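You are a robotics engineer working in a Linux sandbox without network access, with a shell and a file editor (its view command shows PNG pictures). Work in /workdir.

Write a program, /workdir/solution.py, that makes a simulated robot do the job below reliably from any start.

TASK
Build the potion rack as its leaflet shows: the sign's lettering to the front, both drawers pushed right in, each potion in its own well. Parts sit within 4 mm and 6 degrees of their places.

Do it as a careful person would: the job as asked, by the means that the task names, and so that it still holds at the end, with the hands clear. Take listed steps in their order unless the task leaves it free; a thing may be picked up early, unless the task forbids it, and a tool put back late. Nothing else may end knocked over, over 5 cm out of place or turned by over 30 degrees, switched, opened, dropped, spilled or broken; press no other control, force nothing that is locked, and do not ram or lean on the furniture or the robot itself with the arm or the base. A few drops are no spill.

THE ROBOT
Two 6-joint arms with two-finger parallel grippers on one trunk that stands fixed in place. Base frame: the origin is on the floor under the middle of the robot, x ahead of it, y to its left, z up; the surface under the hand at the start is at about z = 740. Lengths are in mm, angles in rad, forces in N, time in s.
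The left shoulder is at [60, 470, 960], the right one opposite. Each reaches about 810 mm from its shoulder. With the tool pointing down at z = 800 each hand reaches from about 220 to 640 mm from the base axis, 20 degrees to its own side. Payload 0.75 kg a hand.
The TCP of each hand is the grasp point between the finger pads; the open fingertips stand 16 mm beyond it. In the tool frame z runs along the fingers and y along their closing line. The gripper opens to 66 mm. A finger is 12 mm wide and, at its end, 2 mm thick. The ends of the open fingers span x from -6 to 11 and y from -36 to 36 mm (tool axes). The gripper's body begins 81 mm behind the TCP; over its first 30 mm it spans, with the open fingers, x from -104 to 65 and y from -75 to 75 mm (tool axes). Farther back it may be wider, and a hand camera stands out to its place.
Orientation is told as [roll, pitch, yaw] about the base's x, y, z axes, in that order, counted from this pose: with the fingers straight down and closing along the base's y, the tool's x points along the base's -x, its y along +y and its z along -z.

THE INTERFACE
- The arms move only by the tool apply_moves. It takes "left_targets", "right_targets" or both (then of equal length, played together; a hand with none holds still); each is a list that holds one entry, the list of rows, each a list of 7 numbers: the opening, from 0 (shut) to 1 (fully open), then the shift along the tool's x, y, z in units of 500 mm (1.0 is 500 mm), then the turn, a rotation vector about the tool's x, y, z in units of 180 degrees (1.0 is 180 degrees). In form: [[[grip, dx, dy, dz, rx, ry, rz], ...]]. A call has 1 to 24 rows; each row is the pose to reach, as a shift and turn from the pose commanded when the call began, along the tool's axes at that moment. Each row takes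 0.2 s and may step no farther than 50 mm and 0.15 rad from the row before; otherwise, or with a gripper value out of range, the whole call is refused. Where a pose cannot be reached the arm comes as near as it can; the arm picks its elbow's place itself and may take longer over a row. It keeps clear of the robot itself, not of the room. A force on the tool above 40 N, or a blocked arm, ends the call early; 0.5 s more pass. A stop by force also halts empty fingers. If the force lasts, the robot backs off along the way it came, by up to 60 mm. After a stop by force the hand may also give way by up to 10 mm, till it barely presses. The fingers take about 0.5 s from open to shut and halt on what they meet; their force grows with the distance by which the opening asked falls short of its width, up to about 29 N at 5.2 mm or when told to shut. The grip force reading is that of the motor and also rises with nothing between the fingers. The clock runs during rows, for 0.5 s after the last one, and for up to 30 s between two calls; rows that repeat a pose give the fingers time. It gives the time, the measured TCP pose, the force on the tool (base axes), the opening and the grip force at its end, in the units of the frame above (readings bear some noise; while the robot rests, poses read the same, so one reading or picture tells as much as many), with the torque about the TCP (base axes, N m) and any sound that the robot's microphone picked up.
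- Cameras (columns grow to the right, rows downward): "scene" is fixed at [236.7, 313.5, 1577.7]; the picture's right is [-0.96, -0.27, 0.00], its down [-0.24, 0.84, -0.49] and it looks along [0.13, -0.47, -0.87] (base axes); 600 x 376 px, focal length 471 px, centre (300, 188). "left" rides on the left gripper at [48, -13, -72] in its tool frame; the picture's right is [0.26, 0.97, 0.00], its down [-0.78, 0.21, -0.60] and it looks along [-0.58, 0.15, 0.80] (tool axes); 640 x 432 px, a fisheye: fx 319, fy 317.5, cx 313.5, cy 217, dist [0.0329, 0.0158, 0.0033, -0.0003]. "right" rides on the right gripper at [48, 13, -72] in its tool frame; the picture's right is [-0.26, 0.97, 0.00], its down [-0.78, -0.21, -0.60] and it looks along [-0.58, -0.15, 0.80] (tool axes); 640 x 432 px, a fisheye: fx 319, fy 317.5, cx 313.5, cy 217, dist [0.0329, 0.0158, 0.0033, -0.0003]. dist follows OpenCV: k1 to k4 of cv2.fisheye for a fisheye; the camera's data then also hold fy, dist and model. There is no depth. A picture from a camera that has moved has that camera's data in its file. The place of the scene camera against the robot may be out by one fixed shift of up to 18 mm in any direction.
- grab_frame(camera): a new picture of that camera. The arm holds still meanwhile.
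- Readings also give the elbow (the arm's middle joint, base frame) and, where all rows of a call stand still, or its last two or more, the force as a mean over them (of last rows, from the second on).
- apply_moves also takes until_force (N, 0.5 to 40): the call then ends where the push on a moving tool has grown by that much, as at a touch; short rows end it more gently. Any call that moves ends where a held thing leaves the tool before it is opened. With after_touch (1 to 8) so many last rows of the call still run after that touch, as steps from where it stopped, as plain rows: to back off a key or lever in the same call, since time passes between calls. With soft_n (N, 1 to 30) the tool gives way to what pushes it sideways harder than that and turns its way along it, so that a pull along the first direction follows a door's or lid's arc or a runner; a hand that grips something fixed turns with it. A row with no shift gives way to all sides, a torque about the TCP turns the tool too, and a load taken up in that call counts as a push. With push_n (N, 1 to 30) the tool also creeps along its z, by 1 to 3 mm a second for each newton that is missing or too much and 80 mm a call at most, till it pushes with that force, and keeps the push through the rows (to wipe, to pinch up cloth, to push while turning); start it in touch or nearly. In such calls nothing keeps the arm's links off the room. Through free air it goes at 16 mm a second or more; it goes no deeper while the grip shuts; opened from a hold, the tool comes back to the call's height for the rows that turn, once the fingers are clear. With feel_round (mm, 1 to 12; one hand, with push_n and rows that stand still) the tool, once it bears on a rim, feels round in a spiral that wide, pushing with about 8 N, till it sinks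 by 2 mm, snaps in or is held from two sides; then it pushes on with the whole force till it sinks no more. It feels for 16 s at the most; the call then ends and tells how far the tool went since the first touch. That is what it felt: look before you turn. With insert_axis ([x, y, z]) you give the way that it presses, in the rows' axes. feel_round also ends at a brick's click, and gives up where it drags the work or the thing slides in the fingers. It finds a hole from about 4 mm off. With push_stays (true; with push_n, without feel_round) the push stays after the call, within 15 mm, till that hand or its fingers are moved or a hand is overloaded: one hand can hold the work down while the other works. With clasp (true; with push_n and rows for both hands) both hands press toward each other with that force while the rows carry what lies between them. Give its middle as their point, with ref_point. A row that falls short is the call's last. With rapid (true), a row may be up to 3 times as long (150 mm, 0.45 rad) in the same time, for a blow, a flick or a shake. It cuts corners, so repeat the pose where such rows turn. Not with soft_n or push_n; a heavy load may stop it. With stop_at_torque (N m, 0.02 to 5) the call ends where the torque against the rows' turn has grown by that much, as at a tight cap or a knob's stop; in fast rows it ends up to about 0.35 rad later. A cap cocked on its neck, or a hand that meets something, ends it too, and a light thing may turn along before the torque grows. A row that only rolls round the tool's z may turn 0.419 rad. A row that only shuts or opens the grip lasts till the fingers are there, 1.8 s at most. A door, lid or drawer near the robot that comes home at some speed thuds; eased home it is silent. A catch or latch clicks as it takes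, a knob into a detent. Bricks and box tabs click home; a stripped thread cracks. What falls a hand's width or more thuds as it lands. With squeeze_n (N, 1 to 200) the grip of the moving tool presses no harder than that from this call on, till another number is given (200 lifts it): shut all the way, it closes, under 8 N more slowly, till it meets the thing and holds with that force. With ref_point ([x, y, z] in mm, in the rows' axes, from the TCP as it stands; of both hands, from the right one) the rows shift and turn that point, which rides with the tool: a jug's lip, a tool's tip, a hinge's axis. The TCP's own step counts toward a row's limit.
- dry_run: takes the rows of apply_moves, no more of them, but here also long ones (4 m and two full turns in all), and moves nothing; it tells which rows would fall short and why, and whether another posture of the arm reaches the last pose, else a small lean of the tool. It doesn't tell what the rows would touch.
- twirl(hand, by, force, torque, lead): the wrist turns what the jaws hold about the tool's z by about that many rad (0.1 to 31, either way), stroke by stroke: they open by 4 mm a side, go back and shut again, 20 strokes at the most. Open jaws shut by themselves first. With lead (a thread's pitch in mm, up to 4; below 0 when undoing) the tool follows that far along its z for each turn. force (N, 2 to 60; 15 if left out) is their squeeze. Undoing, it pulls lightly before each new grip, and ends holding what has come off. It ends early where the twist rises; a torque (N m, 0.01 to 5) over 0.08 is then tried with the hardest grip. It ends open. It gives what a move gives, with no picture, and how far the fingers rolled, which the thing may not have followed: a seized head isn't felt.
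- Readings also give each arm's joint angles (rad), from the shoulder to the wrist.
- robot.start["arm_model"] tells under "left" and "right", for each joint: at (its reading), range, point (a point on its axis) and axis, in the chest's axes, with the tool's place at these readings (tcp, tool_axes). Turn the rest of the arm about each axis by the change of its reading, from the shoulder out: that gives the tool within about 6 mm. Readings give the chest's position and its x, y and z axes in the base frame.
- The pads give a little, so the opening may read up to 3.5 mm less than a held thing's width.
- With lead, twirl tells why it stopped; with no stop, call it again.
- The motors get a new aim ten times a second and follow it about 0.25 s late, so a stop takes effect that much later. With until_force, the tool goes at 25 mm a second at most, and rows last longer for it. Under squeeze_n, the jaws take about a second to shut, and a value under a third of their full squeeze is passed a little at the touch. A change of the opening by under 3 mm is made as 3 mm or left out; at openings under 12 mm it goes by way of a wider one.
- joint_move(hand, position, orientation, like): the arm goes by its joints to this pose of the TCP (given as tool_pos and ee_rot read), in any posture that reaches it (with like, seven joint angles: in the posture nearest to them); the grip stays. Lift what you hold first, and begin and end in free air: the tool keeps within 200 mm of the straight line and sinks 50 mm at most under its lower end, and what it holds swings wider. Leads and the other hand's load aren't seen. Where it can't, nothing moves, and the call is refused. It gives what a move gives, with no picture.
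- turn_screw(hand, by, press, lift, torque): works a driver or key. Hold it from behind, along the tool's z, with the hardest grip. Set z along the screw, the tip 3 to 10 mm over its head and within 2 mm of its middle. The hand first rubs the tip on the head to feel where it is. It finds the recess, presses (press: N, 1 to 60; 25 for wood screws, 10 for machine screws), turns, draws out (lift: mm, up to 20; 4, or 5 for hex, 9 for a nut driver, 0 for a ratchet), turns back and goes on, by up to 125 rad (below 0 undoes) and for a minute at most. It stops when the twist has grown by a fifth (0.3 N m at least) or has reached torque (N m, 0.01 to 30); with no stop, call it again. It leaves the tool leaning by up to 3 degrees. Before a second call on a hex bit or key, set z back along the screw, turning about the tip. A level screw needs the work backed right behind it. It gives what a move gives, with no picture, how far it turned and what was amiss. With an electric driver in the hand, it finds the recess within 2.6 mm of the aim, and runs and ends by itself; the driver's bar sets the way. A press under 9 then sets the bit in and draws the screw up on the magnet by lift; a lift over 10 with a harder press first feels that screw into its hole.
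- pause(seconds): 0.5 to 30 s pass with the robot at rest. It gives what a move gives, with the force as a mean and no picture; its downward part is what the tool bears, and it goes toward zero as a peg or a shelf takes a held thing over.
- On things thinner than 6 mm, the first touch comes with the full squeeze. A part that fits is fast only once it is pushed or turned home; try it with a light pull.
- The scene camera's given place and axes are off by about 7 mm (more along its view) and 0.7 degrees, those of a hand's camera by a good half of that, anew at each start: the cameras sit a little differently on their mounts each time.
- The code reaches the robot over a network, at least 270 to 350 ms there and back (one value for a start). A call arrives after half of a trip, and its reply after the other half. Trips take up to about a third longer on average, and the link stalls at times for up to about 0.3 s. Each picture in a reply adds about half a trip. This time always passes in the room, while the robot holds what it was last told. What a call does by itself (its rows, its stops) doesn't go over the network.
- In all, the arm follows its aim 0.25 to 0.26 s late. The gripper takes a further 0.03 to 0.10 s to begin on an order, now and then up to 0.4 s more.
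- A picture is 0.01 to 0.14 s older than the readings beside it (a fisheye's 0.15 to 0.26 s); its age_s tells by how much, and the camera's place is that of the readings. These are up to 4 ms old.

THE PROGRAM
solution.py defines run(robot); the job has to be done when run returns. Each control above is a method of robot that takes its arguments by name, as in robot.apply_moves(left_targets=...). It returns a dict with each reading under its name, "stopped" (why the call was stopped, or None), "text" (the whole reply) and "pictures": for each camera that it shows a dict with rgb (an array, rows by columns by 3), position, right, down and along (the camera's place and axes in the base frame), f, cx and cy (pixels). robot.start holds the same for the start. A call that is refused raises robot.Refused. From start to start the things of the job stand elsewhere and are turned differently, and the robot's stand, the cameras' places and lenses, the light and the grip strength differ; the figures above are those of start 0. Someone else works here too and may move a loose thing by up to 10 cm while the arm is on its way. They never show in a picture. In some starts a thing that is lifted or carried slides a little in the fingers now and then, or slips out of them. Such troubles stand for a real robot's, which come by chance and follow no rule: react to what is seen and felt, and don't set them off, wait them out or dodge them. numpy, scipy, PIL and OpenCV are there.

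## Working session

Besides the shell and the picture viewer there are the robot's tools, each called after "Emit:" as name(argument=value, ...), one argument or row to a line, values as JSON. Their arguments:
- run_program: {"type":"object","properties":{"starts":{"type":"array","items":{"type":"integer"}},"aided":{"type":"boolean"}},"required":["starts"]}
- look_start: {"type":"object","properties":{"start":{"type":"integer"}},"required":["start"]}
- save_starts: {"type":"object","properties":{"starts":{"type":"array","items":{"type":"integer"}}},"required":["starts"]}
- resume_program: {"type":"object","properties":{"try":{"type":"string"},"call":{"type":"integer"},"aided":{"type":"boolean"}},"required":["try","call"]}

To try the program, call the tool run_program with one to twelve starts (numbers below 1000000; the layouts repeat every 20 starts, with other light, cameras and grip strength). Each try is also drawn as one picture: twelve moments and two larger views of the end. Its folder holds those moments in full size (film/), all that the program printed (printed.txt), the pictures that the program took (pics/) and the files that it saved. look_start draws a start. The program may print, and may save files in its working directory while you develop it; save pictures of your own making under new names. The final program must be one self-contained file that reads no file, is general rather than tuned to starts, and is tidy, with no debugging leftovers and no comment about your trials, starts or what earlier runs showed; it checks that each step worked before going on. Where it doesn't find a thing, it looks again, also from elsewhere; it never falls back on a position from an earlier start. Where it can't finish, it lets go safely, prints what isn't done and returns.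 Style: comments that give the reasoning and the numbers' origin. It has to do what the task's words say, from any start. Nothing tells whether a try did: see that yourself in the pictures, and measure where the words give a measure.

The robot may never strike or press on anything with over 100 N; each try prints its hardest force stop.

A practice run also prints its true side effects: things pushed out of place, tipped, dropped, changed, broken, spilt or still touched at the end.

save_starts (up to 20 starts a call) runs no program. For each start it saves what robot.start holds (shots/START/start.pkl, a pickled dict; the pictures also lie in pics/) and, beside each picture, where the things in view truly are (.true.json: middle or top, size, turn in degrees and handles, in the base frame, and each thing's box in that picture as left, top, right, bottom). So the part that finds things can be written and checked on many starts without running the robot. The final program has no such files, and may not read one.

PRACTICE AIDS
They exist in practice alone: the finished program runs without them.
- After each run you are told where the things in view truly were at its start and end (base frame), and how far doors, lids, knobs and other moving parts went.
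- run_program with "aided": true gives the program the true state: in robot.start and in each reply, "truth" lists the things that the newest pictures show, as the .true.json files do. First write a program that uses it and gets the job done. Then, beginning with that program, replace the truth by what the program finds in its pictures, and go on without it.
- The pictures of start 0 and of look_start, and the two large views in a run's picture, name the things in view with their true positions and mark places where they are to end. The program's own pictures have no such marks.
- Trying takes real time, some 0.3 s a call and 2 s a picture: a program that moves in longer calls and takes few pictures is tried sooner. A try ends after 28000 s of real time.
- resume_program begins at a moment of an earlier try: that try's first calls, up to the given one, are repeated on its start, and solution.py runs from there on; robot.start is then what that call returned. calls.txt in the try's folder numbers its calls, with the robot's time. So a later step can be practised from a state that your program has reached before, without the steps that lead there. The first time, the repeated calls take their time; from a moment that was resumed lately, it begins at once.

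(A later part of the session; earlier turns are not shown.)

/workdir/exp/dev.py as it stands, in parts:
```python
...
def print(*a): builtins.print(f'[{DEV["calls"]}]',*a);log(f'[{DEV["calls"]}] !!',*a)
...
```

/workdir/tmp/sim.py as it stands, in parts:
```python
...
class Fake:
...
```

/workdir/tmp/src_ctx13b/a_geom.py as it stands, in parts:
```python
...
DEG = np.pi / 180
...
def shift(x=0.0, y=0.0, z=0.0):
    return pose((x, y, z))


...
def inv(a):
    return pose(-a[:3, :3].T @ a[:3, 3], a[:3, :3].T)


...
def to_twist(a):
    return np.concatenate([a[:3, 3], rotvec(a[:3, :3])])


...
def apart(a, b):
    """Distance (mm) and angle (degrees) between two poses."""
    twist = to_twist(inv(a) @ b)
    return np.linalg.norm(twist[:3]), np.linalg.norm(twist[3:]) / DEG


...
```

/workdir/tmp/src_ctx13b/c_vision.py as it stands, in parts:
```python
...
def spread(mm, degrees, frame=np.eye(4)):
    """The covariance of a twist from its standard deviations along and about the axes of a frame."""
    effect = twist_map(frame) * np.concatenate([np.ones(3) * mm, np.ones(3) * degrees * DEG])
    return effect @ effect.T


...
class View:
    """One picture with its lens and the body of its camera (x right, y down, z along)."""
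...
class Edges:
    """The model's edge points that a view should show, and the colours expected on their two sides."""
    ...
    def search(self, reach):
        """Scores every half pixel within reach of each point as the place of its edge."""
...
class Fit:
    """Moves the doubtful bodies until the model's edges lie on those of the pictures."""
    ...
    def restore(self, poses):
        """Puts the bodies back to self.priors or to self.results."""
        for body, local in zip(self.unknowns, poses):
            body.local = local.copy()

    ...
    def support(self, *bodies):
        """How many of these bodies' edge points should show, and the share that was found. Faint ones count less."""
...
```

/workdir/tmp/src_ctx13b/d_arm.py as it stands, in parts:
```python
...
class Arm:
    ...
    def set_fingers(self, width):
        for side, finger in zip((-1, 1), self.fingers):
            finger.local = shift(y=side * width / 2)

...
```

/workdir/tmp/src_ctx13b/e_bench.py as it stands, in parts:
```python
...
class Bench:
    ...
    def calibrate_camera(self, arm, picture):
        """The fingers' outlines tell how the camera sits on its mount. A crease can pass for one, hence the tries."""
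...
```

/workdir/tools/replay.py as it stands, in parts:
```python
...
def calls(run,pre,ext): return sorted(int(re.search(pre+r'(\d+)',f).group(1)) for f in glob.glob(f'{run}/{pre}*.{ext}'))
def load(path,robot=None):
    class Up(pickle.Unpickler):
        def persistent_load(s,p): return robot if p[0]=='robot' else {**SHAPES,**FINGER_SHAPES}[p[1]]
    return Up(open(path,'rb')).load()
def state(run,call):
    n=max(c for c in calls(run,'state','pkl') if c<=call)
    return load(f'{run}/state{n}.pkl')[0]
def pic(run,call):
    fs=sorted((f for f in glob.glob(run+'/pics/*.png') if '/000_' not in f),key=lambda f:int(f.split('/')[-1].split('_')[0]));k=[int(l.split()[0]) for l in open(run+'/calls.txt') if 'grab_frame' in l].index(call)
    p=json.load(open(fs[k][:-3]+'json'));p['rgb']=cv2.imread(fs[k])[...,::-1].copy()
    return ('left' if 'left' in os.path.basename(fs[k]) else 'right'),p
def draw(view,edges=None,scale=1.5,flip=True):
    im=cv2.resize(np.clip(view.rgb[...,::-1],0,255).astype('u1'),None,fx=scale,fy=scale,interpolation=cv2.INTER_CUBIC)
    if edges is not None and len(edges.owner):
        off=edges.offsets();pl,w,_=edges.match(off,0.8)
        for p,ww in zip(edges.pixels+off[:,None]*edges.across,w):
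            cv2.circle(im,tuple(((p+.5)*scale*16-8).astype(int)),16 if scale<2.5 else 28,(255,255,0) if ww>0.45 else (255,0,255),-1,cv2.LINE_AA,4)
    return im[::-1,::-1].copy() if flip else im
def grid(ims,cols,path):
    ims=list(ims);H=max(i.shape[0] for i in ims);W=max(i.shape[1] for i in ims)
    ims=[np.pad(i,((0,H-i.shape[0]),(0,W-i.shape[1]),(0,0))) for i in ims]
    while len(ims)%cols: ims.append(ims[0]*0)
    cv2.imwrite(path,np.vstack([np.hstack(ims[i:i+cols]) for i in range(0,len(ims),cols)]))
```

```bash
cd /workdir; grep -n "inspect" runs/047_start516/log.txt; awk '/^   look1128 /{f=1} f{print; n++} n>=26{exit}' runs/047_start516/log.txt | cut -c1-220; echo ...; awk '/^   look1289 /{f=1} f{print; n++} n>=24{exit}' runs/047_start516/log.txt | cut -c1-220; sed -n 428,444p runs/047_start516/calls.txt | tr '\n' ';'
```

```text
616:[849] inspect 
   look1128 r marks=386,0.92 hand[ 0.4 -0.8 -0.1 -0.1 -0.1 -0.1] blue potion=53,0.86 w=20.4 slid[2.7 3. ] at[ 10.1  26.2 128.9  -5.4   5.8  -0.6] err[ 0.6 -0.5  0.7]
   look1130 r marks=315,0.92 hand[-0.4  0.1 -0.2  0.   0.1 -0. ] blue potion=44,0.83 w=20.4 slid[2.7 3.3] at[ 11.9  22.9 112.8  -5.6   4.2  -0. ] err[ 0.7 -0.7  0.6]
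      lean1135 cmd[-1.6 -1.6  7.  -4.9  4.9  0. ] now[-1.3 -1.9  7.2 -5.1  4.2  0.1] F[ 0.3  1.6 14.5] depth -0.2
    sweep (array([0.7, 0.7, 0. ]), 2.5, np.float64(4.0)) [-1.3 -1.9  7.2 -5.1  4.2  0.1]
      lean1136 cmd[-0.7 -0.7  7.  -4.9  4.9  0. ] now[-1.3 -2.6  7.2 -5.4  4.1  0.1] F[-2.5 -2.9 11.3] depth -0.2
      lean1137 cmd[ 0.1  0.1  7.  -4.9  4.9  0. ] now[-0.9 -1.8  7.2 -5.3  4.2  0.1] F[-3.1 -5.3 12.1] depth -0.2
      lean1138 cmd[ 0.9  0.9  7.  -4.9  4.9  0. ] now[-0.9  0.2  7.3 -5.2  4.2  0.3] F[-5.9 -6.1 12. ] depth -0.3
      lean1139 cmd[ 1.7  1.7  7.  -4.9  4.9  0. ] now[-1.   0.8  7.3 -5.3  4.3  0.2] F[-5.  -6.1 12.6] depth -0.3
      lean1140 cmd[ 2.5  2.5  7.  -4.9  4.9  0. ] now[-0.9  1.1  7.2 -5.4  4.3  0.3] F[-6.  -5.4 13.1] depth -0.2
      lean1141 cmd[ 3.4  3.4  7.  -4.9  4.9  0. ] now[-0.5  2.2  7.1 -5.4  4.5  0.2] F[-7.8 -8.  13.6] depth -0.1
      lean1142 cmd[ 4.2  4.2  7.  -4.9  4.9  0. ] now[-0.7  2.7  7.  -5.5  4.6  0.2] F[-9.4 -8.9 14.5] depth -0.0
      lean1143 cmd[ 5.   5.   7.  -4.9  4.9  0. ] now[-0.1  3.4  6.8 -5.6  4.5  0.3] F[-9.4 -8.9 13.3] depth 0.2
      lean1144 cmd[ 2.8  2.8  6.8 -4.9  4.9  0. ] now[ 0.1  2.8  6.8 -5.7  4.4  0.4] F[-2.8  1.4 17.1] depth 0.2
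   look1145 r marks=310,0.84 hand[-0.4  0.6 -0.3  0.1  0.2  0.1] blue potion=44,0.79 w=20.4 slid[2.6 3.4] at[ 15.7  31.1 111.8  -5.5   4.1   0.5] err[ 0.5 -1.5  0.6]
[1146] !!     seating blue potion -> False [-2.9 -7.8 18.8 -6.   4.3 -0.5]
   look1148 r marks=345,0.87 hand[ 1.1 -0.1  0.5 -0.1 -0.3 -0. ] blue potion=43,0.83 w=20.4 slid[2.6 3.3] at[ 12.7  25.1 122.7  -5.8   5.5  -0.4] err[ 1.1 -1.4  0.4] green potion:23,0.19 tread:41,0.43
   look1150 r marks=326,0.86 hand[-0.3 -0.1 -0.2 -0.1 -0.  -0. ] blue potion=44,0.82 w=20.6 slid[2.6 3.3] at[ 12.8  24.  122.1  -4.5   4.3  -0.5] err[ 1.7 -1.1  0.9] green potion:24,0.17 tread:38,0.42
      lean1155 cmd[-1.6 -1.6  7.  -4.9  4.9  0. ] now[-0.3 -2.   7.2 -5.2  4.   0. ] F[ 1.8  6.4 16.9] depth -0.2
    sweep (array([0.7, 0.7, 0. ]), 2.5, np.float64(4.0)) [-0.3 -2.   7.2 -5.2  4.   0. ]
      lean1156 cmd[-0.7 -0.7  7.  -4.9  4.9  0. ] now[-0.2 -2.   7.2 -5.3  3.9  0.1] F[-1.5  0.2 14.7] depth -0.2
      lean1157 cmd[ 0.1  0.1  7.  -4.9  4.9  0. ] now[-0.2 -1.6  7.1 -5.3  4.   0. ] F[-3.5 -3.5 14.4] depth -0.1
      lean1158 cmd[ 0.9  0.9  7.  -4.9  4.9  0. ] now[-0.1 -1.3  7.1 -5.3  4.   0. ] F[-4.6 -4.7 15.9] depth -0.1
      lean1159 cmd[ 1.7  1.7  7.  -4.9  4.9  0. ] now[ 0.5  0.2  7.1 -5.3  4.1  0.1] F[-4.1 -5.6 15. ] depth -0.1
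      lean1160 cmd[ 2.6  2.6  7.  -4.9  4.9  0. ] now[ 0.8  0.9  6.9 -5.3  4.1 -0. ] F[-6.8 -4.5 15.1] depth 0.1
      lean1161 cmd[ 3.4  3.4  6.9 -4.9  4.9  0. ] now[ 0.9  2.2  7.1 -5.4  4.2  0.1] F[-7.9 -4.8 14.7] depth -0.1
      lean1162 cmd[ 4.2  4.2  6.9 -4.9  4.9  0. ] now[ 1.3  2.9  7.2 -5.4  4.2  0.1] F[-7.6 -4.4 15.6] depth -0.2
...
428 844.9 s apply_moves;429 845.2 s grab_frame;430 847.4 s apply_moves;431 849.0 s apply_moves;432 850.6 s apply_moves;433 853.1 s apply_moves;434 862.0 s apply_moves;435 862.3 s grab_frame;436 864.8 s apply_moves;437 865.1 s grab_frame;438 866.7 s apply_moves;439 868.5 s apply_moves;440 869.8 s apply_moves;441 871.4 s apply_moves;442 873.0 s apply_moves;443 875.4 s apply_moves;444 888.9 s apply_moves;
```

```bash
cd /workdir; cat src/d_arm.py | sed -n 60,213p
```

```text
    def _spread(self, q):
        kept, jacobian = self._kept(q), self.kinematics.jacobian(q + self.state[:6])
        doubt = self.doubt * np.outer(kept, kept) + np.diag(self.PRIOR * (1 - kept ** 2))
        doubt[15:, 15:] += spread(0.5, 0.12)  # the readings' noise
        shoulder = np.vstack([self.kinematics.tool(q)[:3, :3].T, np.zeros((3, 3))])
        return doubt, np.hstack([jacobian, jacobian * self._levers(q), shoulder, np.eye(6)])

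    def unsettle(self, q):
        """Allows for the joints' backlash, about a degree each, which a push on the hand can take up."""
        effect = self.kinematics.jacobian(q) * DEG
        self.state, self.doubt, self.last = self.state * self._kept(q), self._spread(q)[0], q
        self.doubt[15:, 15:] += effect @ effect.T

    def unanchor(self, anchor):
        """Allows for the anchor's own error. To the arm, that is a turn of its waist and a shift of its shoulder.

        Gives the changes of the state for a typical error along x, along y and about z.
        """
        effect = np.zeros((21, 3))
        effect[12:15] = np.column_stack([EX, EY, np.cross(EZ, self.kinematics.shoulder - anchor)])
        effect[0, 2] = self.kinematics.hand_sign
        effect *= 25, 25, 5 * DEG
        self.doubt = self.doubt + effect @ effect.T
        return effect

    def doubt_at(self, q):
        doubt, effect = self._spread(q)
        return effect @ doubt @ effect.T

    def learn(self, q, tool, tool_doubt):
        """Takes in the outcome of a fit that began from true_pose(q) and doubt_at(q)."""
        doubt, effect = self._spread(q)
        before = effect @ doubt @ effect.T
        gain = doubt @ effect.T @ np.linalg.inv(before)
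        self.state, self.last = self.state * self._kept(q), q
        for _ in range(3):
            self.state = self.state + gain @ to_twist(inv(self.true_pose(q)) @ tool)
        self.doubt = doubt - gain @ (before - tool_doubt) @ gain.T


class Arm:
    # Measured in free air, for each joint, in rad: the command leads the reading by LEAD_UP while the angle
    # grows and by LEAD_DOWN while it shrinks. The shoulder's large figure is the arm's weight at 480 mm.
    LEAD_UP = np.array([3, -3.5, 4, 4, 6, 3.5]) / 1000
    LEAD_DOWN = np.array([-3, -40, -14, -3, -6, -4]) / 1000
    STIFFNESS = np.array([120, 165, 180, 70, 120, 20]) * 1000.0  # N mm / rad, from pressing on the board

    def __init__(self, robot, name):
        self.robot, self.name = robot, name
        self.kinematics = Kinematics(robot.start["arm_model"][name], robot.start["chest position"])
        self.error = PoseError(self.kinematics)
        self.hand = Body(name + " hand", np.eye(4), Shape([], palm_solids(self.kinematics.hand_sign)))
        self.fingers = [Body(name + " finger", np.eye(4), FINGER_SHAPES[side], self.hand) for side in (-1, 1)]
        self.note(robot.start)
        mount = inv(self.read) @ camera_pose(robot.start["pictures"][name])
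        self.camera = Body(name + " camera", mount, None, self.hand)
        self.opening, self.held, self.grasp = OPENING, None, None
        self.heading, self.trim = np.zeros(6), np.zeros((2, 6))
        self.aim, self.aim_is_exact = self.read, False

    @property
    def bodies(self):
        return [self.hand, *self.fingers]

    def note(self, reply):
        axes = Rotation.from_euler("xyz", reply[self.name + "_ee_rot"]).as_matrix() @ FINGERS_DOWN
        self.read = pose(reply[self.name + "_tool_pos"], axes)
        self.q = self.kinematics.joints(self.read)
        self.width = reply[self.name + "_width"]
        self.hand.local = self.error.true_pose(self.q)
        self.set_fingers(self.width)

    def set_fingers(self, width):
        for side, finger in zip((-1, 1), self.fingers):
            finger.local = shift(y=side * width / 2)

    def _lead(self, q):
        """What the command must be ahead of the reading to get the joints through their friction."""
        lever = np.linalg.norm((self.kinematics.tool(q)[:3, 3] - self.kinematics.shoulder)[:2])
        down = self.LEAD_DOWN * (1, 0.25 + 0.75 * lever / 480, 1, 1, 1, 1) + self.trim[0]
        return down + (self.LEAD_UP + self.trim[1] - down) * (self.heading + 1) / 2

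    def _send(self, aims, **options):
        """Plays the aims as rows, 24 to a call."""
        while aims:
            rows = [[self.opening / OPENING, *(to_twist(inv(self.aim) @ aim) / ROW_UNITS).tolist()]
                    for aim in aims[:24]]
            try:
                reply = self.robot.apply_moves(**{self.name + "_targets": [rows]}, **options)
            except self.robot.Refused as refusal:
                raise NoWay(f"the {self.name} arm's move was refused: {refusal}") from refusal
            self.note(reply)
            if reply["stopped"] or "out of reach" in reply["text"]:
                self.aim, self.aim_is_exact = self.read, False
                if reply["stopped"]:
                    raise Mishap(f"the {self.name} arm has {reply['stopped']}")
                raise NoWay(f"the {self.name} arm doesn't reach")
            self.aim, aims = aims[:24][-1], aims[24:]

    def resync(self):
        """Rows count from the commanded pose, which isn't told; a joint move on the spot sets it. Needs free air."""
        if not self.aim_is_exact:
            aim = self.kinematics.tool(self.q + self._lead(self.q))
            angles = Rotation.from_matrix(aim[:3, :3] @ FINGERS_DOWN).as_euler("xyz")
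            try:
                self.note(self.robot.joint_move(hand=self.name, position=aim[:3, 3].tolist(),
                                                orientation=angles.tolist(), like=np.insert(self.q, 2, 0).tolist()))
                self.aim, self.aim_is_exact = aim, True
            except self.robot.Refused:
                pass  # the leads' trim makes up for it until the next chance

    def play(self, postures, force=None, **options):
        """Goes through the postures, one to a row. With force (N, base frame) it leans on what is in its way."""
        aims, previous = [], self.q
        for q in postures:
            motion, load, previous = q - previous, 0, q
            if force is not None:
                # The joints are kept on the point of going where it pushes, whatever else they do meanwhile.
                jacobian = self.kinematics.jacobian(q)
                push = np.append(force @ self.kinematics.tool(q)[:3, :3], np.zeros(3))
                motion, load = np.linalg.solve(jacobian, 10 * unit(push)), jacobian.T @ push / self.STIFFNESS
            self.heading = np.clip(self.heading + motion / 0.002, -1, 1)
            aim, last = self.kinematics.tool(q + self._lead(q) + load), (aims or [self.aim])[-1]
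            steps = int(max(np.divide(apart(last, aim), (45, 8)))) + 1  # a row may step 50 mm and 8.6 degrees
            aims += [between(last, aim, (k + 1) / steps) for k in range(steps)]
        self._send(aims + aims[-1:], **options)

    def line(self, target, step=20.0):
        """Postures along the straight line to a true pose, step mm (or a third as many degrees) apart."""
        steps = int(max(np.divide(apart(self.hand.pose, target), (step, step / 3)))) + 1
        return [self.error.joints_for(between(self.hand.pose, target, (k + 1) / steps)) for k in range(steps)]

    def move(self, target, step=20.0, **options):
        """A straight move through free air; what it misses by trims the leads."""
        postures = self.line(target, step)
        self.play(postures, **options)
        miss = np.clip(postures[-1] - self.q, -0.015, 0.015)
        self.trim = np.clip(self.trim + miss * (0.35 + 0.2 * np.outer((-1, 1), self.heading)), -0.025, 0.025)

    def settle(self, target, mm=1.0, degrees=0.6, tries=5):
        for _ in range(tries):
            if max(np.divide(apart(self.hand.pose, target), (mm, degrees))) < 1:
                break
            self.move(target)

    def give(self, direction):
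        """How far the fingertips yield to a push along a direction, in mm/N."""
        levers = self.kinematics.jacobian(self.q)[:3].T @ (direction @ self.read[:3, :3])
        return (levers ** 2 / self.STIFFNESS).sum()

    def grip(self, opening):
        self.opening = opening
        self._send([self.aim] * 3)
```

```bash
cd /workdir; cat src/c_vision.py | sed -n 1,260p
```

```text
from b_shapes import *

# ----------------------------------------------------------------------------
# Fitting the shapes to pictures
# ----------------------------------------------------------------------------


def spread(mm, degrees, frame=np.eye(4)):
    """The covariance of a twist from its standard deviations along and about the axes of a frame."""
    effect = twist_map(frame) * np.concatenate([np.ones(3) * mm, np.ones(3) * degrees * DEG])
    return effect @ effect.T


class Body:
    """A frame that rides on its parent (or stands in the base frame), perhaps with a shape.

    doubt is the covariance of its pose, as a twist in its own axes; None holds it fixed.
    """

    def __init__(self, name, local, shape=None, parent=None, doubt=None):
        self.name, self.local, self.shape, self.parent, self.doubt = name, local, shape, parent, doubt

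    @property
    def pose(self):
        return self.local if self.parent is None else self.parent.pose @ self.local

    def put(self, where, parent, doubt):
        self.local = where if parent is None else inv(parent.pose) @ where
        self.parent, self.doubt = parent, doubt

    def chain(self):
        return [self] + ([] if self.parent is None else self.parent.chain())


def camera_pose(picture):
    return pose(picture["position"],
                squared_up(np.column_stack([picture[axis] for axis in ("right", "down", "along")])))


def tones(rgb):
    """Log brightness and two log colour ratios: light and colour cast only shift them."""
    red, green, blue = np.moveaxis(np.log(np.asarray(rgb, np.float32) + 10), -1, 0)
    return np.stack([(red + green + blue) / 3, red - green, green - blue], -1)


GAMMA = 1.5  # with this exponent, tabs and their slots measure the same from both sides
TONES = tones(list(COLOURS.values()))  # material, (facing up, upright), tone
TONE_SPREAD = np.array([[0.22, 0.07, 0.10], [0.38, 0.13, 0.20]])  # upright faces take on the colours round them
GLASS = np.array(["potion" in name for name in COLOURS])
TONE_SLACK = np.where(GLASS, 2.2, [1.5 if name in ("slot", "hole", "well", "purple", "label") else 1.0
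                                   for name in COLOURS])


def expected_tones(materials, upward):
    share = np.clip(upward, 0, 1)[:, None]
    mean = TONES[materials, 0] * share + TONES[materials, 1] * (1 - share)
    return mean, (TONE_SPREAD[0] * share + TONE_SPREAD[1] * (1 - share)) * TONE_SLACK[materials, None]


def likeness(tone, mean, deviation):
    """1 for the expected colour, falling off slowly enough to forgive shadows and gloss."""
    return 1 / (1 + (((tone - mean) / deviation) ** 2).sum(-1) / 9) ** 2


class View:
    """One picture with its lens and the body of its camera (x right, y down, z along)."""

    def __init__(self, picture, camera, cast=(0, 0, 0)):
        self.camera, self.cast, self.foreground = camera, np.array(cast, float), []
        # The lens blurs light, not grey values: edges are only unbiased with the gamma undone.
        self.light = cv2.GaussianBlur(np.asarray(picture["rgb"], np.float32) ** GAMMA, (0, 0), 0.6)
        self.rgb = self.light ** (1 / GAMMA)
        self.focal = np.array([picture["f"], picture.get("fy", picture["f"])])
        self.centre = np.array([picture["cx"], picture["cy"]])
        self.bend = np.array([1, *picture["dist"]]) if picture.get("model") == "fisheye" else None
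        self.size = np.array(self.rgb.shape[1::-1])

    def freeze(self, foreground, doubt):
        """Keeps the camera, and the bodies that hid part of the picture, where they were when it was taken."""
        self.camera = Body(self.camera.name, self.camera.pose, doubt=doubt)
        self.foreground = [Body(body.name, inv(self.camera.pose) @ body.pose, body.shape, self.camera)
                           for body in foreground]
        return self

    def _radius(self, angle):
        if self.bend is None:
            return np.tan(np.minimum(angle, 1.5))
        return angle * np.polyval(self.bend[::-1], angle ** 2)

    def project(self, points):
        """Pixels of points that are given in the camera's frame."""
        off_axis = np.hypot(points[..., 0], points[..., 1]) + 1e-9
        scale = self._radius(np.arctan2(off_axis, points[..., 2])) / off_axis
        return points[..., :2] * scale[..., None] * self.focal + self.centre

    def pixels(self, points):
        return self.project(apply(inv(self.camera.pose), points))

    def rays(self, pixels):
        """Unit rays through pixels, in the base frame."""
        flat = (pixels - self.centre) / self.focal
        radius = np.linalg.norm(flat, axis=-1, keepdims=True) + 1e-9
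        angles = np.linspace(0, 1.45, 600)
        angle = np.interp(radius, self._radius(angles), angles)
        return np.concatenate([flat / radius * np.sin(angle), np.cos(angle)], -1) @ self.camera.pose[:3, :3].T

    def shows(self, pixels, border=4):
        """The fisheye's corners are black beyond 1.13 focal lengths from the centre."""
        inside = ((pixels > border) & (pixels < self.size - 1 - border)).all(-1)
        return inside & (np.linalg.norm((pixels - self.centre) / self.focal, axis=-1) < 1.11)

    def sample(self, pixels):
        grid = np.asarray(pixels, np.float32).reshape(-1, pixels.shape[-2], 2)
        colours = cv2.remap(self.light, grid, None, cv2.INTER_LINEAR, borderMode=cv2.BORDER_REPLICATE)
        return colours.reshape(*pixels.shape[:-1], 3)

    def render(self, bodies, pixels):
        """What the model shows at pixels: depth, body, material, upward part of the normal, roughness."""
        rays, eye = self.rays(pixels), self.camera.pose[:3, 3]
        depth, upward = np.full(len(rays), np.inf), np.zeros(len(rays))
        owner, material, rough = np.full(len(rays), -1), np.full(len(rays), -1), np.zeros(len(rays), bool)
        for index, body in enumerate([*bodies, *self.foreground]):
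            where, shape = body.pose, body.shape
            to_middle = apply(where, shape.middle) - eye
            slack = to_middle @ to_middle - shape.radius ** 2
            near = np.flatnonzero(rays @ to_middle > (np.sqrt(slack) if slack > 0 else -np.inf))
            if len(near):
                reach, solid, normal = shape.cast(apply(inv(where), eye), rays[near] @ where[:3, :3])
                nearer = reach < depth[near]
                near, solid = near[nearer], solid[nearer]
                depth[near], owner[near], upward[near] = reach[nearer], index, normal[nearer] @ where[2, :3]
                material[near], rough[near] = shape.materials[solid], shape.is_rough[solid]
        return depth, owner, material, upward, rough


class Edges:
    """The model's edge points that a view should show, and the colours expected on their two sides."""

    BESIDE = 2.0  # px: far enough from an edge to be clear of its blur

    def __init__(self, view, bodies, measured):
        self.view, self.bodies = view, bodies
        eye = view.camera.pose[:3, 3]
        found = []
        for index, body in enumerate(bodies):
            if body in measured:
                shape, where = body.shape, body.pose
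                to_eye = apply(inv(where), eye) - shape.points
                first, second = ((normal * to_eye).sum(1) > 0 for normal in shape.normals)
                crease = (shape.normals[0] * shape.normals[1]).sum(1) < 0.6
                keep = np.flatnonzero((first != second) | (first & crease))
                found.append(np.column_stack([np.full(len(keep), index), keep, apply(where, shape.points[keep]),
                                              shape.tangents[keep] @ where[:3, :3].T]))
        found = np.vstack(found)
        pixels = view.pixels(found[:, 2:5])
        along = view.pixels(found[:, 2:5] + 0.1 * found[:, 5:]) - pixels
        # Points closer together than a pixel, or off the picture, tell nothing.
        keep = view.shows(pixels) & (np.linalg.norm(along, axis=1) > 0.03)
        found, pixels, along = found[keep], pixels[keep], unit(along[keep])
        across = along[:, ::-1] * (1, -1)

        offsets = np.array([-self.BESIDE - 0.6, -0.25, 0.25, self.BESIDE + 0.6])
        beside = pixels + offsets[:, None, None] * across
        depth, _, material, upward, rough = (a.reshape(4, -1) for a in view.render(bodies, beside.reshape(-1, 2)))
        mean, deviation = (a.reshape(4, -1, 3) for a in expected_tones(material.ravel(), upward.ravel()))
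        known = material >= 0
        mean[~known] = 0
        # An edge counts where it is in plain sight, has some contrast, and no second edge runs close by.
        step = np.linalg.norm((mean[2] - mean[1]) / TONE_SPREAD[0], axis=1)
        other = np.linalg.norm((mean[[0, 3]] - mean[[1, 2]]) / TONE_SPREAD[0], axis=2).max(0)
        distance = np.linalg.norm(found[:, 2:5] - eye, axis=1)
        keep = (depth[1:3].max(0) > distance - 1.5) & ~rough.any(0) & (step > 1) & (other < 0.5 * step)
        keep &= np.abs(depth[1:3] - distance).min(0) < 6
        self.owner, self.index = found[keep, 0].astype(int), found[keep, 1].astype(int)
        self.pixels, self.along, self.across = pixels[keep], along[keep], across[keep]
        self.mean, self.deviation, self.known = mean[::3, keep], deviation[::3, keep], known[::3, keep]
        self.material, self.upward, self.contrast = material[::3, keep], upward[::3, keep], step[keep]
        # The shapes are good to about 0.25 mm, which is more than a pixel for what is near the lens.
        self.slack = np.hypot(1, 0.25 * view.focal[0] / distance[keep])

    def points(self):
        points = np.zeros((len(self.owner), 3))
        for index in np.unique(self.owner):
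            body, mine = self.bodies[index], self.owner == index
            points[mine] = apply(body.pose, body.shape.points[self.index[mine]])
        return points

    def offsets(self):
        """How far across the edge each point has moved since it was first projected, in px."""
        return ((self.view.pixels(self.points()) - self.pixels) * self.across).sum(1)

    def jacobian(self, unknowns):
        """The offsets' change with the twists of the unknown bodies."""
        points, view = self.points(), self.view
        nudged = view.pixels(points + 0.01 * np.eye(3)[:, None])
        gradient = ((nudged - view.pixels(points)) * self.across).sum(2).T * 100
        result = np.zeros((len(points), 6 * len(unknowns)))
        for column, unknown in enumerate(unknowns):
            carries = np.array([unknown in body.chain() for body in self.bodies])[self.owner]
            sign = carries[:, None] - float(unknown in view.camera.chain())
            where = unknown.pose
            twist = np.hstack([gradient @ where[:3, :3], np.cross(points - where[:3, 3], gradient) @ where[:3, :3]])
            result[:, 6 * column:6 * column + 6] = sign * twist
        return result

    def search(self, reach):
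        """Scores every half pixel within reach of each point as the place of its edge."""
        pad = int(2 * self.BESIDE)
        steps = np.arange(-2 * reach - pad, 2 * reach + pad + 1) / 2
        line = self.pixels[:, None] + steps[:, None] * self.across[:, None]
        colours = sum(self.view.sample(line + k * self.along[:, None]) for k in (-1.2, 0, 1.2)) / 3
        tone = tones(colours ** (1 / GAMMA)) - self.view.cast
        sides = tone[:, :-2 * pad], tone[:, 2 * pad:]
        score = 1.0
        for own, other in (0, 1), (1, 0):
            # Against an unknown background, any colour will do but the thing's own.
            fits = likeness(sides[own], self.mean[own][:, None], self.deviation[own][:, None])
            differs = 1 - 0.8 * likeness(sides[own], sides[other], 2 * TONE_SPREAD[0])
            score = score * np.where(self.known[own][:, None], fits, differs)
        seen, wanted = (sides[1] - sides[0]) / TONE_SPREAD[0], (self.mean[1] - self.mean[0]) / TONE_SPREAD[0]
        agree = np.clip((unit(seen) * unit(wanted)[:, None]).sum(2), 0, 1)
        strength = (seen ** 2).sum(2)
        # The rim of a bottle mirrors what is round it, so there the step in colour can't be foretold.
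        foretold = self.known.all(0) & ~GLASS[self.material].any(0)
        score = np.sqrt(score) * np.where(foretold[:, None], agree, 1) * strength / (strength + 0.5)

        # The edge itself is where the colour changes fastest.
        change = colours[:, pad + 2:2 - pad] - colours[:, pad - 2:-pad - 2]
        slope = np.linalg.norm(change, axis=2)
        before, here, after = slope[:, :-2], slope[:, 1:-1], slope[:, 2:]
        peak = (here > before) & (here >= after) & self.view.shows(line[:, pad + 1:-pad - 1])
        self.places = steps[pad + 1:-pad - 1] + 0.25 * (after - before) / np.maximum(2 * here - before - after, 1e-6)
        self.scores = np.where(peak, score[:, 1:-1], 0)
        self.sides = [side[:, 1:-1] for side in sides]
        # Where the picture is less than half as bright as expected, the shadow swallows most edges.
        shade = self.mean[..., 0].max(0) - np.maximum(*(side[:, side.shape[1] // 2, 0] for side in sides))
        self.lit = np.clip((1.1 - shade) / 0.6, 0.15, 1)

    def match(self, offsets, blur):
        """The best candidate near each offset: its place, its weight and its index."""
        blur = np.maximum(blur, 0.75 * self.slack)[:, None]
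        weight = self.scores * np.exp(-0.5 * np.minimum(((self.places - offsets[:, None]) / blur) ** 2, 50))
        best = weight.argmax(1)
        rows = np.arange(len(best))
        return self.places[rows, best], weight[rows, best] / (weight[rows, best] + 0.15), best

    def worth(self, blur):
        """A table of what it is worth to move each point by each half-pixel step."""
        kernel = np.exp(-0.5 * (np.arange(-int(6 * blur), int(6 * blur) + 1) / (2 * blur)) ** 2)
        blurred = cv2.filter2D(self.scores, -1, kernel[None], borderType=cv2.BORDER_CONSTANT)
        return np.log1p(np.minimum(blurred, 1) / 0.3)

    def balance(self):
        """Learns the picture's brightness and colour cast from the faces beside well-matched edges."""
        _, weight, best = self.match(self.offsets(), 1.0)
        seen = np.stack([side[np.arange(len(best)), best] for side in self.sides])
        use = self.known & (self.upward > 0.7) & (weight > 0.4) & (TONE_SLACK[self.material] == 1)
        use &= self.material != MATERIAL["black"]
        if use.sum() > 30:
            self.view.cast += np.median((seen - self.mean)[use], axis=0)
```

```bash
cd /workdir; cat > tmp/cal516.py <<'E'
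from replay import *
np.set_printoptions(precision=1,suppress=True,linewidth=200)
run=sys.argv[1];name=sys.argv[2]
b=state(run,int(sys.argv[3]))
arm=[a for a in b.arms if a.name==name][0]
used=arm.camera.local.copy()
print('used',used[:3,3])
p=json.load(open(f'{run}/pics/000_{name}.json'));p['rgb']=cv2.imread(f'{run}/pics/000_{name}.png')[...,::-1].copy()
ims=[]
def tw(T): t=to_twist(T);return np.r_[t[:3],t[3:]/DEG]
for call,w in [(0,66)]+[tuple(map(float,a.split(':'))) for a in sys.argv[4:]]:
    if call: n,p=pic(run,int(call))
    arm.set_fingers(w);arm.camera.local=used.copy();arm.camera.doubt=None
    v=View(p,arm.camera);e=Edges(v,arm.fingers,arm.fingers);e.search(6);ims.append(draw(v,e,1.3))
    arm.camera.doubt=spread((2.8,2.8,5.5),0.3);res=[]
    for _ in range(8):
        fit=Fit([View(p,arm.camera)],arm.fingers,arm.fingers).run()
        res.append((fit.support(*arm.fingers),arm.camera.local[:3,3]-used[:3,3]));fit.restore(fit.priors)
    print(call,[('%d,%.2f'%s,d) for s,d in sorted(res,key=lambda r:-r[0][1])[:3]])
grid(ims,2,'tmp/m.jpg')
E
./py tmp/cal516.py runs/047_start516 right 524 429:40 457:20.6 291:4.8 | sed 's/array//g'; sed -n 260,389p src/c_vision.py
```

```text
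used [ 45.3  16.  -68.2]
0 [('89,0.91', ([-0. ,  0.3, -0. ])), ('89,0.91', ([-0. ,  0.3, -0. ])), ('89,0.91', ([-0. ,  0.3, -0. ]))]
429.0 [('87,1.00', ([  4.4,  -2. , -12.8])), ('87,1.00', ([  4.4,  -2. , -12.8])), ('87,1.00', ([  4.4,  -2. , -12.8]))]
457.0 [('89,0.85', ([-5.4, -3.2, 11.6])), ('89,0.85', ([-5.4, -3.2, 11.6])), ('89,0.85', ([-5.4, -3.2, 11.6]))]
291.0 [('64,0.84', ([-1.5, -3.9,  0.6])), ('63,0.82', ([-1.3, -3.8,  0.1])), ('63,0.81', ([-1.3, -3.8,  0.2]))]
            self.view.cast += np.median((seen - self.mean)[use], axis=0)


class Fit:
    """Moves the doubtful bodies until the model's edges lie on those of the pictures."""

    NOISE = 1.0  # px; neighbouring points err alike, so this is several times one point's scatter

    def __init__(self, views, bodies, measured):
        self.views, self.bodies, self.measured = views, bodies, measured
        chains = [link for body in [*measured, *(view.camera for view in views)] for link in body.chain()]
        self.unknowns = [body for body in dict.fromkeys(chains) if body.doubt is not None]
        self.priors = [body.local.copy() for body in self.unknowns]
        size = 6 * len(self.unknowns)
        self.prior_doubt = np.zeros((size, size))
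        for k, body in enumerate(self.unknowns):
            self.prior_doubt[6 * k:6 * k + 6, 6 * k:6 * k + 6] = body.doubt + spread(1e-3, 1e-3)
        self.prior_weight = np.linalg.inv(self.prior_doubt)
        self.doubt = self.prior_doubt

    def run(self, balance=False):
        reach = self._look(self.prior_doubt)
        if reach > 5:
            self._explore(self.prior_doubt, reach)
            self._look(reach=max(6, reach // 3))
            self._explore(self.prior_doubt / 9, max(6, reach // 3))
        self._settle(3.0, 2.0, 1.5, 1.0)
        for edges in self.edges * balance:
            edges.balance()
        self._look(reach=5)
        self._settle(1.5, 1.0, 0.8, 0.7)
        self.results = [body.local.copy() for body in self.unknowns]
        self.matched = [edges.match(edges.offsets(), 0.8)[1] > 0.45 for edges in self.edges]
        return self

    def restore(self, poses):
        """Puts the bodies back to self.priors or to self.results."""
        for body, local in zip(self.unknowns, poses):
            body.local = local.copy()

    def _departure(self):
        return np.concatenate([to_twist(inv(prior) @ body.local) for body, prior in zip(self.unknowns, self.priors)])

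    def _move(self, step):
        for k, body in enumerate(self.unknowns):
            body.local = body.local @ from_twist(step[6 * k:6 * k + 6])

    def _look(self, doubt=None, reach=None):
        self.edges = [Edges(view, self.bodies, self.measured) for view in self.views]
        self.edges = [edges for edges in self.edges if len(edges.owner)]
        if reach is None:
            jacobians = [edges.jacobian(self.unknowns) for edges in self.edges]
            wander = np.concatenate([np.sqrt(((j @ doubt) * j).sum(1)) for j in jacobians] + [[1.0]])
            reach = int(np.clip(3 * np.percentile(wander, 90), 5, 60))
        for edges in self.edges:
            edges.search(reach)
        return reach

    def _explore(self, doubt, reach):
        """Cross-entropy search, which does not get caught on the nearest edge as the fine fit would."""
        if not self.edges:
            return
        jacobian = np.vstack([edges.jacobian(self.unknowns) for edges in self.edges])
        rows = np.unique(np.linspace(0, len(jacobian) - 1, 500).astype(int))
        jacobian, departure = jacobian[rows], self._departure()
        mean = np.zeros(len(doubt))
        for blur in np.geomspace(max(reach / 8, 1.5), 1.2, 4):
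            table = np.vstack([edges.worth(blur) for edges in self.edges])[rows]
            table[:, [0, -1]] = 0
            for _ in range(3):
                steps = mean + RANDOM.standard_normal((700, len(mean))) @ np.linalg.cholesky(doubt).T
                columns = np.clip(2 * steps @ jacobian.T + table.shape[1] / 2, 0, table.shape[1] - 1).astype(int)
                total = departure + steps
                value = table[np.arange(len(rows)), columns].sum(1) - ((total @ self.prior_weight) * total).sum(1)
                best = steps[np.argsort(-value)[:50]]
                doubt = 0.75 * (best - mean).T @ (best - mean) / len(best) + 0.2 * doubt
                mean = best.mean(0)
        self._move(mean)

    def _settle(self, *blurs):
        for blur in blurs:
            normal, pull = self.prior_weight.copy(), -self.prior_weight @ self._departure()
            for edges in self.edges:
                offsets, jacobian = edges.offsets(), edges.jacobian(self.unknowns)
                places, weight, _ = edges.match(offsets, blur)
                weighted = jacobian.T * weight / (self.NOISE * edges.slack) ** 2
                normal += weighted @ jacobian
                pull += weighted @ (places - offsets)
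            self.doubt = np.linalg.inv(normal)
            self._move(self.doubt @ pull)

    def support(self, *bodies):
        """How many of these bodies' edge points should show, and the share that was found. Faint ones count less."""
        expected = found = 0.0
        for edges, matched in zip(self.edges, self.matched):
            mine = np.isin(edges.owner, [self.bodies.index(body) for body in bodies if body in self.bodies])
            weight = mine * np.minimum(edges.contrast / 4, 1) ** 2 * np.where(matched, 1, edges.lit)
            expected += weight.sum()
            found += weight @ matched
        return round(expected), found / max(expected, 1)

    def doubt_of(self, body):
        k = 6 * self.unknowns.index(body)
        return self.doubt[k:k + 6, k:k + 6]

    def misses(self, body, share, count=10):
        """A part in place has two thirds of its edge points or more, less in shadow; chance gives a quarter."""
        expected, found = self.support(body)
        return expected >= count and found < share


def merit(count, share):
    """Rates a fit's support. A pose that hides most of a part mustn't win with a few lucky points."""
    return count * (share - 0.4)


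def refit(part, views, bodies, doubt, strays, count):
    """Fits one part from its pose and from count more, drawn round it with the covariance strays.

    Leaves it at the best of them, with a slight preference for the first, and gives that fit's support.
    """
    start, tries = part.local, []
    for stray in np.zeros(6), *RANDOM.multivariate_normal(np.zeros(6), strays, count):
        # In many small steps, a wide turn keeps to its axis.
        part.local, part.doubt = start @ np.linalg.matrix_power(from_twist(stray / 64), 64), doubt
        fit = Fit(views, bodies, [part]).run()
        tries.append((merit(*fit.support(part)) + 3 * (not tries), fit.support(part), part.local))
        fit.restore(fit.priors)
    _, support, part.local = best_rated(tries)
    return support
```

View /workdir/tmp/m.jpg

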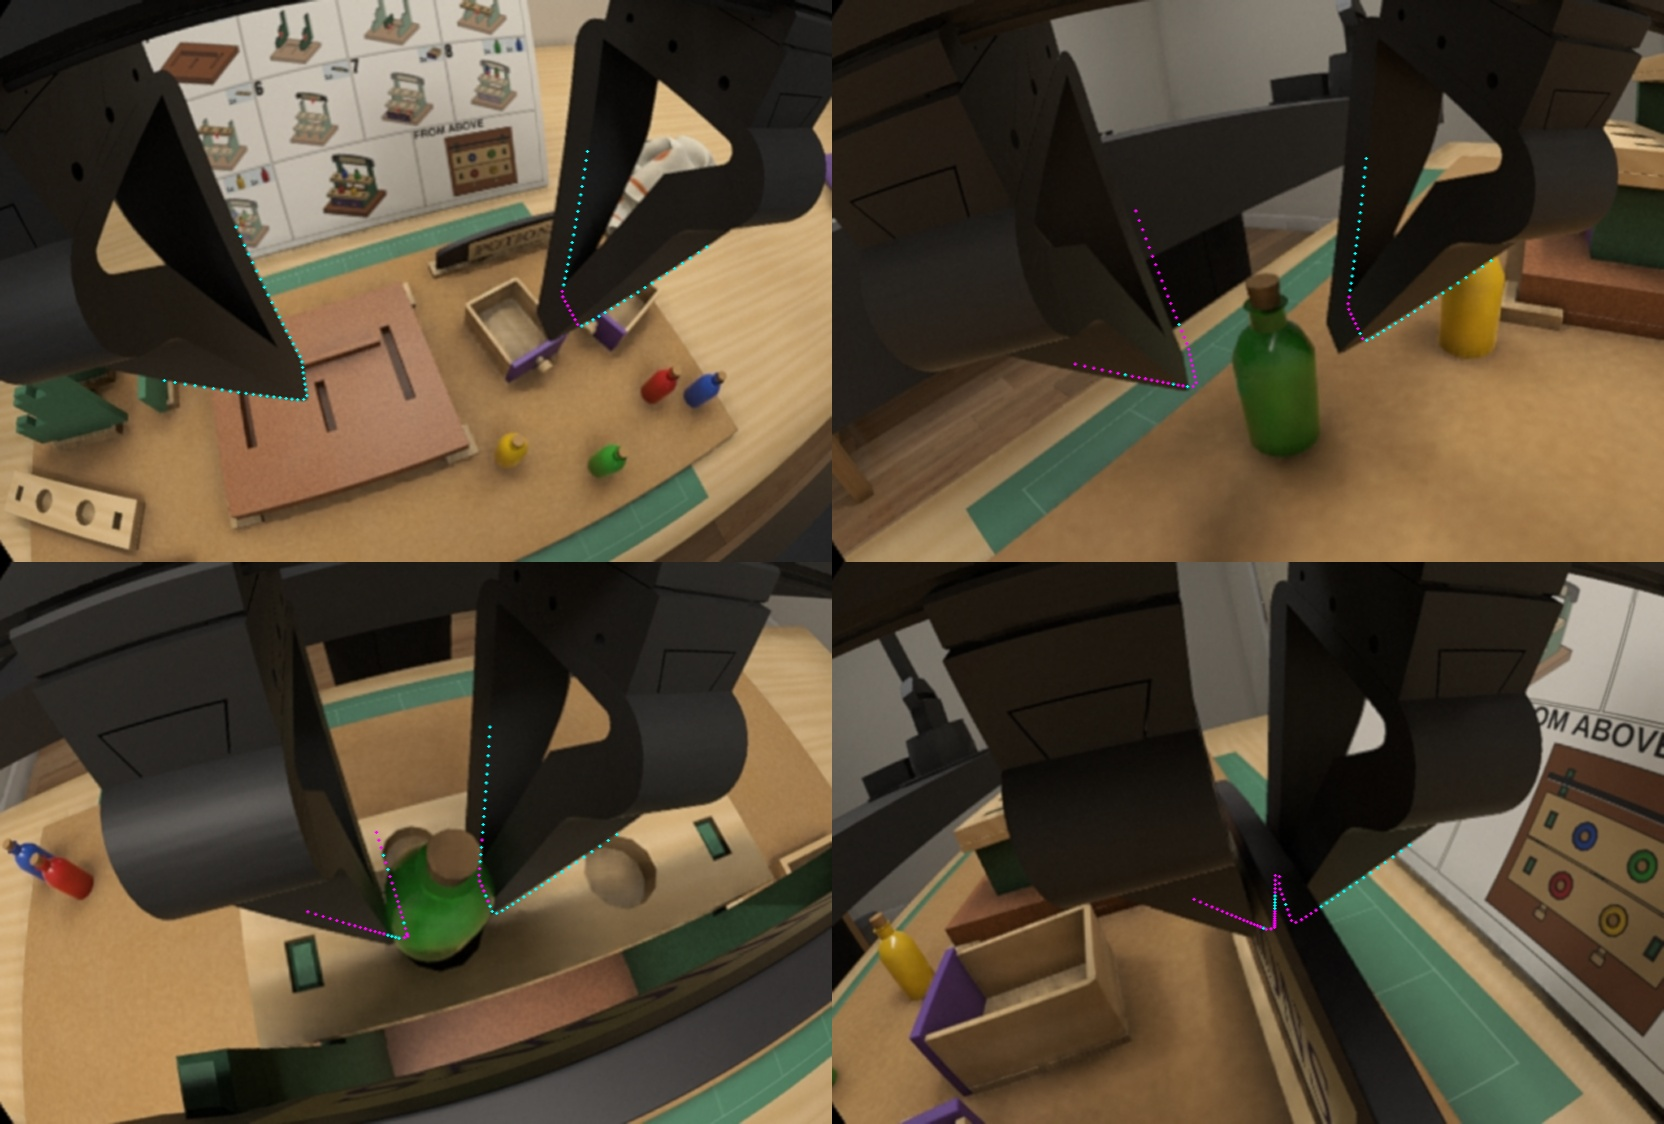

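```bash
cd /workdir; grep -n "calibrate_camera" -B12 -A25 src/j_find.py src/l_stock.py | sed -n 1,70p; cat > tmp/calset.py <<'E'
from replay import *
import collections
np.set_printoptions(precision=1,suppress=True,linewidth=200)
S={}
for d in sorted(glob.glob('runs/*_start*')):
    n=int(d.split('start')[1])
    if os.path.exists(d+'/pics/000_left.png') and os.path.exists(d+'/state8.pkl'): S.setdefault(n,d)
print(len(S),len(glob.glob('shots/*/start.pkl')),len({d.split('start')[1] for d in glob.glob('runs/*_start*')}))
print(sorted(int(p.split('/')[1]) for p in glob.glob('shots/*/start.pkl')))
E
./py tmp/calset.py; cat tools/off.py | head -40
```

```text
src/l_stock.py-26-        travel(bench, arm, tool)
src/l_stock.py-27-    except NoWay:
src/l_stock.py-28-        return None
src/l_stock.py-29-    return arm
src/l_stock.py-30-
src/l_stock.py-31-
src/l_stock.py-32-def find_rack(bench):
src/l_stock.py-33-    """Anchors the frame on the plinth and tells each arm where it stands against it. Gives the two views."""
src/l_stock.py-34-    views = []
src/l_stock.py-35-    for arm in bench.arms[::-1]:
src/l_stock.py-36-        picture = bench.robot.start["pictures"][arm.name]
src/l_stock.py-37-        elsewhere = [(0, 0), (-60, -120), (-60, 120), (60, -200), (60, 200)]
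src/l_stock.py:38:        bench.calibrate_camera(arm, picture)
src/l_stock.py-39-        has_moved = arm.aim_is_exact  # then that picture is stale
src/l_stock.py-40-        seen = None if has_moved else see_plinth(arm, bench.view(arm, picture))
src/l_stock.py-41-        while seen is None:
src/l_stock.py-42-            if not elsewhere:
src/l_stock.py-43-                raise Stuck(f"the {arm.name} hand's camera doesn't find the plinth")
src/l_stock.py-44-            if go_to_see(bench, [arm], apply(bench.plinth.pose, (*elsewhere.pop(0), 0)), (0.4, 0, -1), 360):
src/l_stock.py-45-                picture = bench.picture(arm)
src/l_stock.py-46-                seen = see_plinth(arm, bench.view(arm, picture))
src/l_stock.py-47-        if not views:
src/l_stock.py-48-            bench.plinth.local = shift(*seen[:2, 3], BOARD_LEVEL) @ turn(EZ, np.arctan2(seen[1, 0], seen[0, 0]) / DEG)
src/l_stock.py-49-        arm.error.unanchor(bench.plinth.pose[:3, 3])
src/l_stock.py-50-        arm.error.learn(arm.q, bench.plinth.pose @ inv(seen) @ arm.hand.pose, spread(3, 0.5))
src/l_stock.py-51-        views.append(bench.look(arm, picture=picture))
src/l_stock.py-52-    return views
src/l_stock.py-53-
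src/l_stock.py-54-
src/l_stock.py-55-def seek(bench, search, part, tumbled, reach):
src/l_stock.py-56-    """Tries the part's last pose, the rails, its places in the rack, and all within reach (mm) of where it was."""
src/l_stock.py-57-    area = bench.plinth.pose[:2, 3] + np.array([(-230, -600), (230, 600)])
src/l_stock.py-58-    likely = [(bench.board.pose @ shift(x, y) @ turn(EZ, yaw + half), 1)
src/l_stock.py-59-              for name, x, y, yaw, _ in RAILS for half in (0, 180) if name == part.name]
src/l_stock.py-60-    if part.drift is not None:
src/l_stock.py-61-        likely += [(shift(z=up) @ place.pose, 5) for step in leaflet_steps(bench.plinth) for place in step
src/l_stock.py-62-                   for up in (0, 8) if place.name == part.name]
src/l_stock.py-63-        middle = apply(part.pose, part.shape.middle)[:2]
65 20 103
[0, 1, 2, 3, 4, 5, 6, 7, 8, 9, 10, 11, 12, 13, 14, 15, 16, 17, 18, 19]
import sys; sys.path.insert(0,'/workdir/src')
import glob,importlib,os
mod=os.path.basename(sorted(glob.glob('/workdir/src/[a-y]_*.py'))[-1])[:-3]
exec(f'from {mod} import *')
import pickle,json,time
np.set_printoptions(precision=1,suppress=True,linewidth=200)
KIND={'stepped side':'side','drawer divider':'divider','bottle tread':'tread','herb drawer':'drawer','potions sign':'sign'}
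def truthpose(t): return shift(t['centre'][0],t['centre'][1],t['foot_top_z'][0])@turn(EZ,t['yaw']+90)
def tw(T): t=to_twist(T);return np.r_[t[:3],t[3:]/DEG]
def alltruth(st):
    th={}
    for c in ['scene','left','right']:
        for t in json.load(open(f'/workdir/shots/{st}/pics/000_{c}.true.json'))['things']: th[(t['name'],tuple(t['centre']))]=t
    return list(th.values())
class Fake:
    def __init__(s,st): s.start=pickle.load(open(f'/workdir/shots/{st}/start.pkl','rb'))
def offline(st):
    b=Bench(Fake(st));T=alltruth(st)
    for t in T:
        n=KIND.get(t['name'],t['name'])
        if n=='potion rack plinth': b.plinth.local=truthpose(t)
        elif n in SHAPES: b.parts.append(Body(n,truthpose(t),SHAPES[n]))
    if not any(p.name=='divider' for p in b.parts): b.parts.append(Body('divider',b.plinth.pose@shift(60,148,0),SHAPES['divider']))
    return b
```

```bash
cd /workdir; cat > tmp/calset.py <<'E'
from replay import *
np.set_printoptions(precision=1,suppress=True,linewidth=200)
S={}
for d in sorted(glob.glob('runs/*_start*')):
    n=int(d.split('start')[1])
    if os.path.exists(d+'/pics/000_left.png') and 'resume' not in open(d+'/calls.txt').read(200) and n not in S: S[n]=d
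b0=Bench(Fake(0))
def picture(d,name):
    p=json.load(open(f'{d}/pics/000_{name}.json'));p['rgb']=cv2.imread(f'{d}/pics/000_{name}.png')[...,::-1].copy();return p
NOM={a.name:a.camera.local.copy() for a in b0.arms}
if __name__=='__main__':
  out={}
  for n,d in list(S.items())[int(sys.argv[1])::2]:
    for arm in b0.arms:
        p=picture(d,arm.name);arm.camera.local=NOM[arm.name].copy();arm.set_fingers(66)
        b0.calibrate_camera(arm,p);cur=arm.camera.local.copy();v=View(p,arm.camera)
        arm.camera.doubt=spread(.01,.01);s0=Fit([v],arm.fingers,arm.fingers).run().support(*arm.fingers)
        tries=[]
        for z in (-12,-8,-4,0,4,8,12):
          for k in range(3):
            arm.camera.local=NOM[arm.name]@shift(0,0,z);arm.camera.doubt=spread((2.8,2.8,2),0.3)
            f=Fit([v],arm.fingers,arm.fingers).run();tries.append((f.support(*arm.fingers)[1],arm.camera.local.copy()))
        tries.sort(key=lambda t:-t[0]);best=tries[0]
        dist=apart(best[1],cur)[0];other=[t[0] for t in tries if apart(t[1],best[1])[0]>3]
        out[n,arm.name]=(s0,tw(inv(NOM[arm.name])@cur),best[0],tw(inv(NOM[arm.name])@best[1]),dist,max(other+[0]))
  pickle.dump(out,open(f'tmp/cal{sys.argv[1]}.pkl','wb'))
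E
time (./py tmp/calset.py 0 & ./py tmp/calset.py 1; wait); cat > tmp/cal2.py <<'E'
import pickle,numpy as np
np.set_printoptions(precision=1,suppress=True,linewidth=200)
o={**pickle.load(open('tmp/cal0.pkl','rb')),**pickle.load(open('tmp/cal1.pkl','rb'))}
print(len(o))
for k,(s0,cur,s,best,dist,other) in sorted(o.items()):
    if dist>1.5 or s<0.97: print(k,'%d,%.2f'%s0,cur[:3],'best %.2f'%s,best[:3],'d %.1f other %.2f'%(dist,other))
B=np.array([v[3] for v in o.values()]);print(B.mean(0),B.std(0),B.min(0),B.max(0))
print(np.percentile([v[2] for v in o.values()],[1,5,25,50]).tolist(),np.percentile([v[5] for v in o.values()],[50,75,95,99]).tolist())
E
./py tmp/cal2.py
```

```text
Traceback (most recent call last):
  File "/workdir/tmp/calset.py", line 6, in <module>
    if os.path.exists(d+'/pics/000_left.png') and 'resume' not in open(d+'/calls.txt').read(200) and n not in S: S[n]=d
                                                                  ~~~~^^^^^^^^^^^^^^^^
FileNotFoundError: [Errno 2] No such file or directory: 'runs/002_start1/calls.txt'
Traceback (most recent call last):
  File "/workdir/tmp/calset.py", line 6, in <module>
    if os.path.exists(d+'/pics/000_left.png') and 'resume' not in open(d+'/calls.txt').read(200) and n not in S: S[n]=d
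                                                                  ~~~~^^^^^^^^^^^^^^^^
FileNotFoundError: [Errno 2] No such file or directory: 'runs/002_start1/calls.txt'

real	0m1.155s
user	0m1.361s
sys	0m0.159s
Traceback (most recent call last):
  File "/workdir/tmp/cal2.py", line 3, in <module>
    o={**pickle.load(open('tmp/cal0.pkl','rb')),**pickle.load(open('tmp/cal1.pkl','rb'))}
                     ~~~~^^^^^^^^^^^^^^^^^^^^^
FileNotFoundError: [Errno 2] No such file or directory: 'tmp/cal0.pkl'
```

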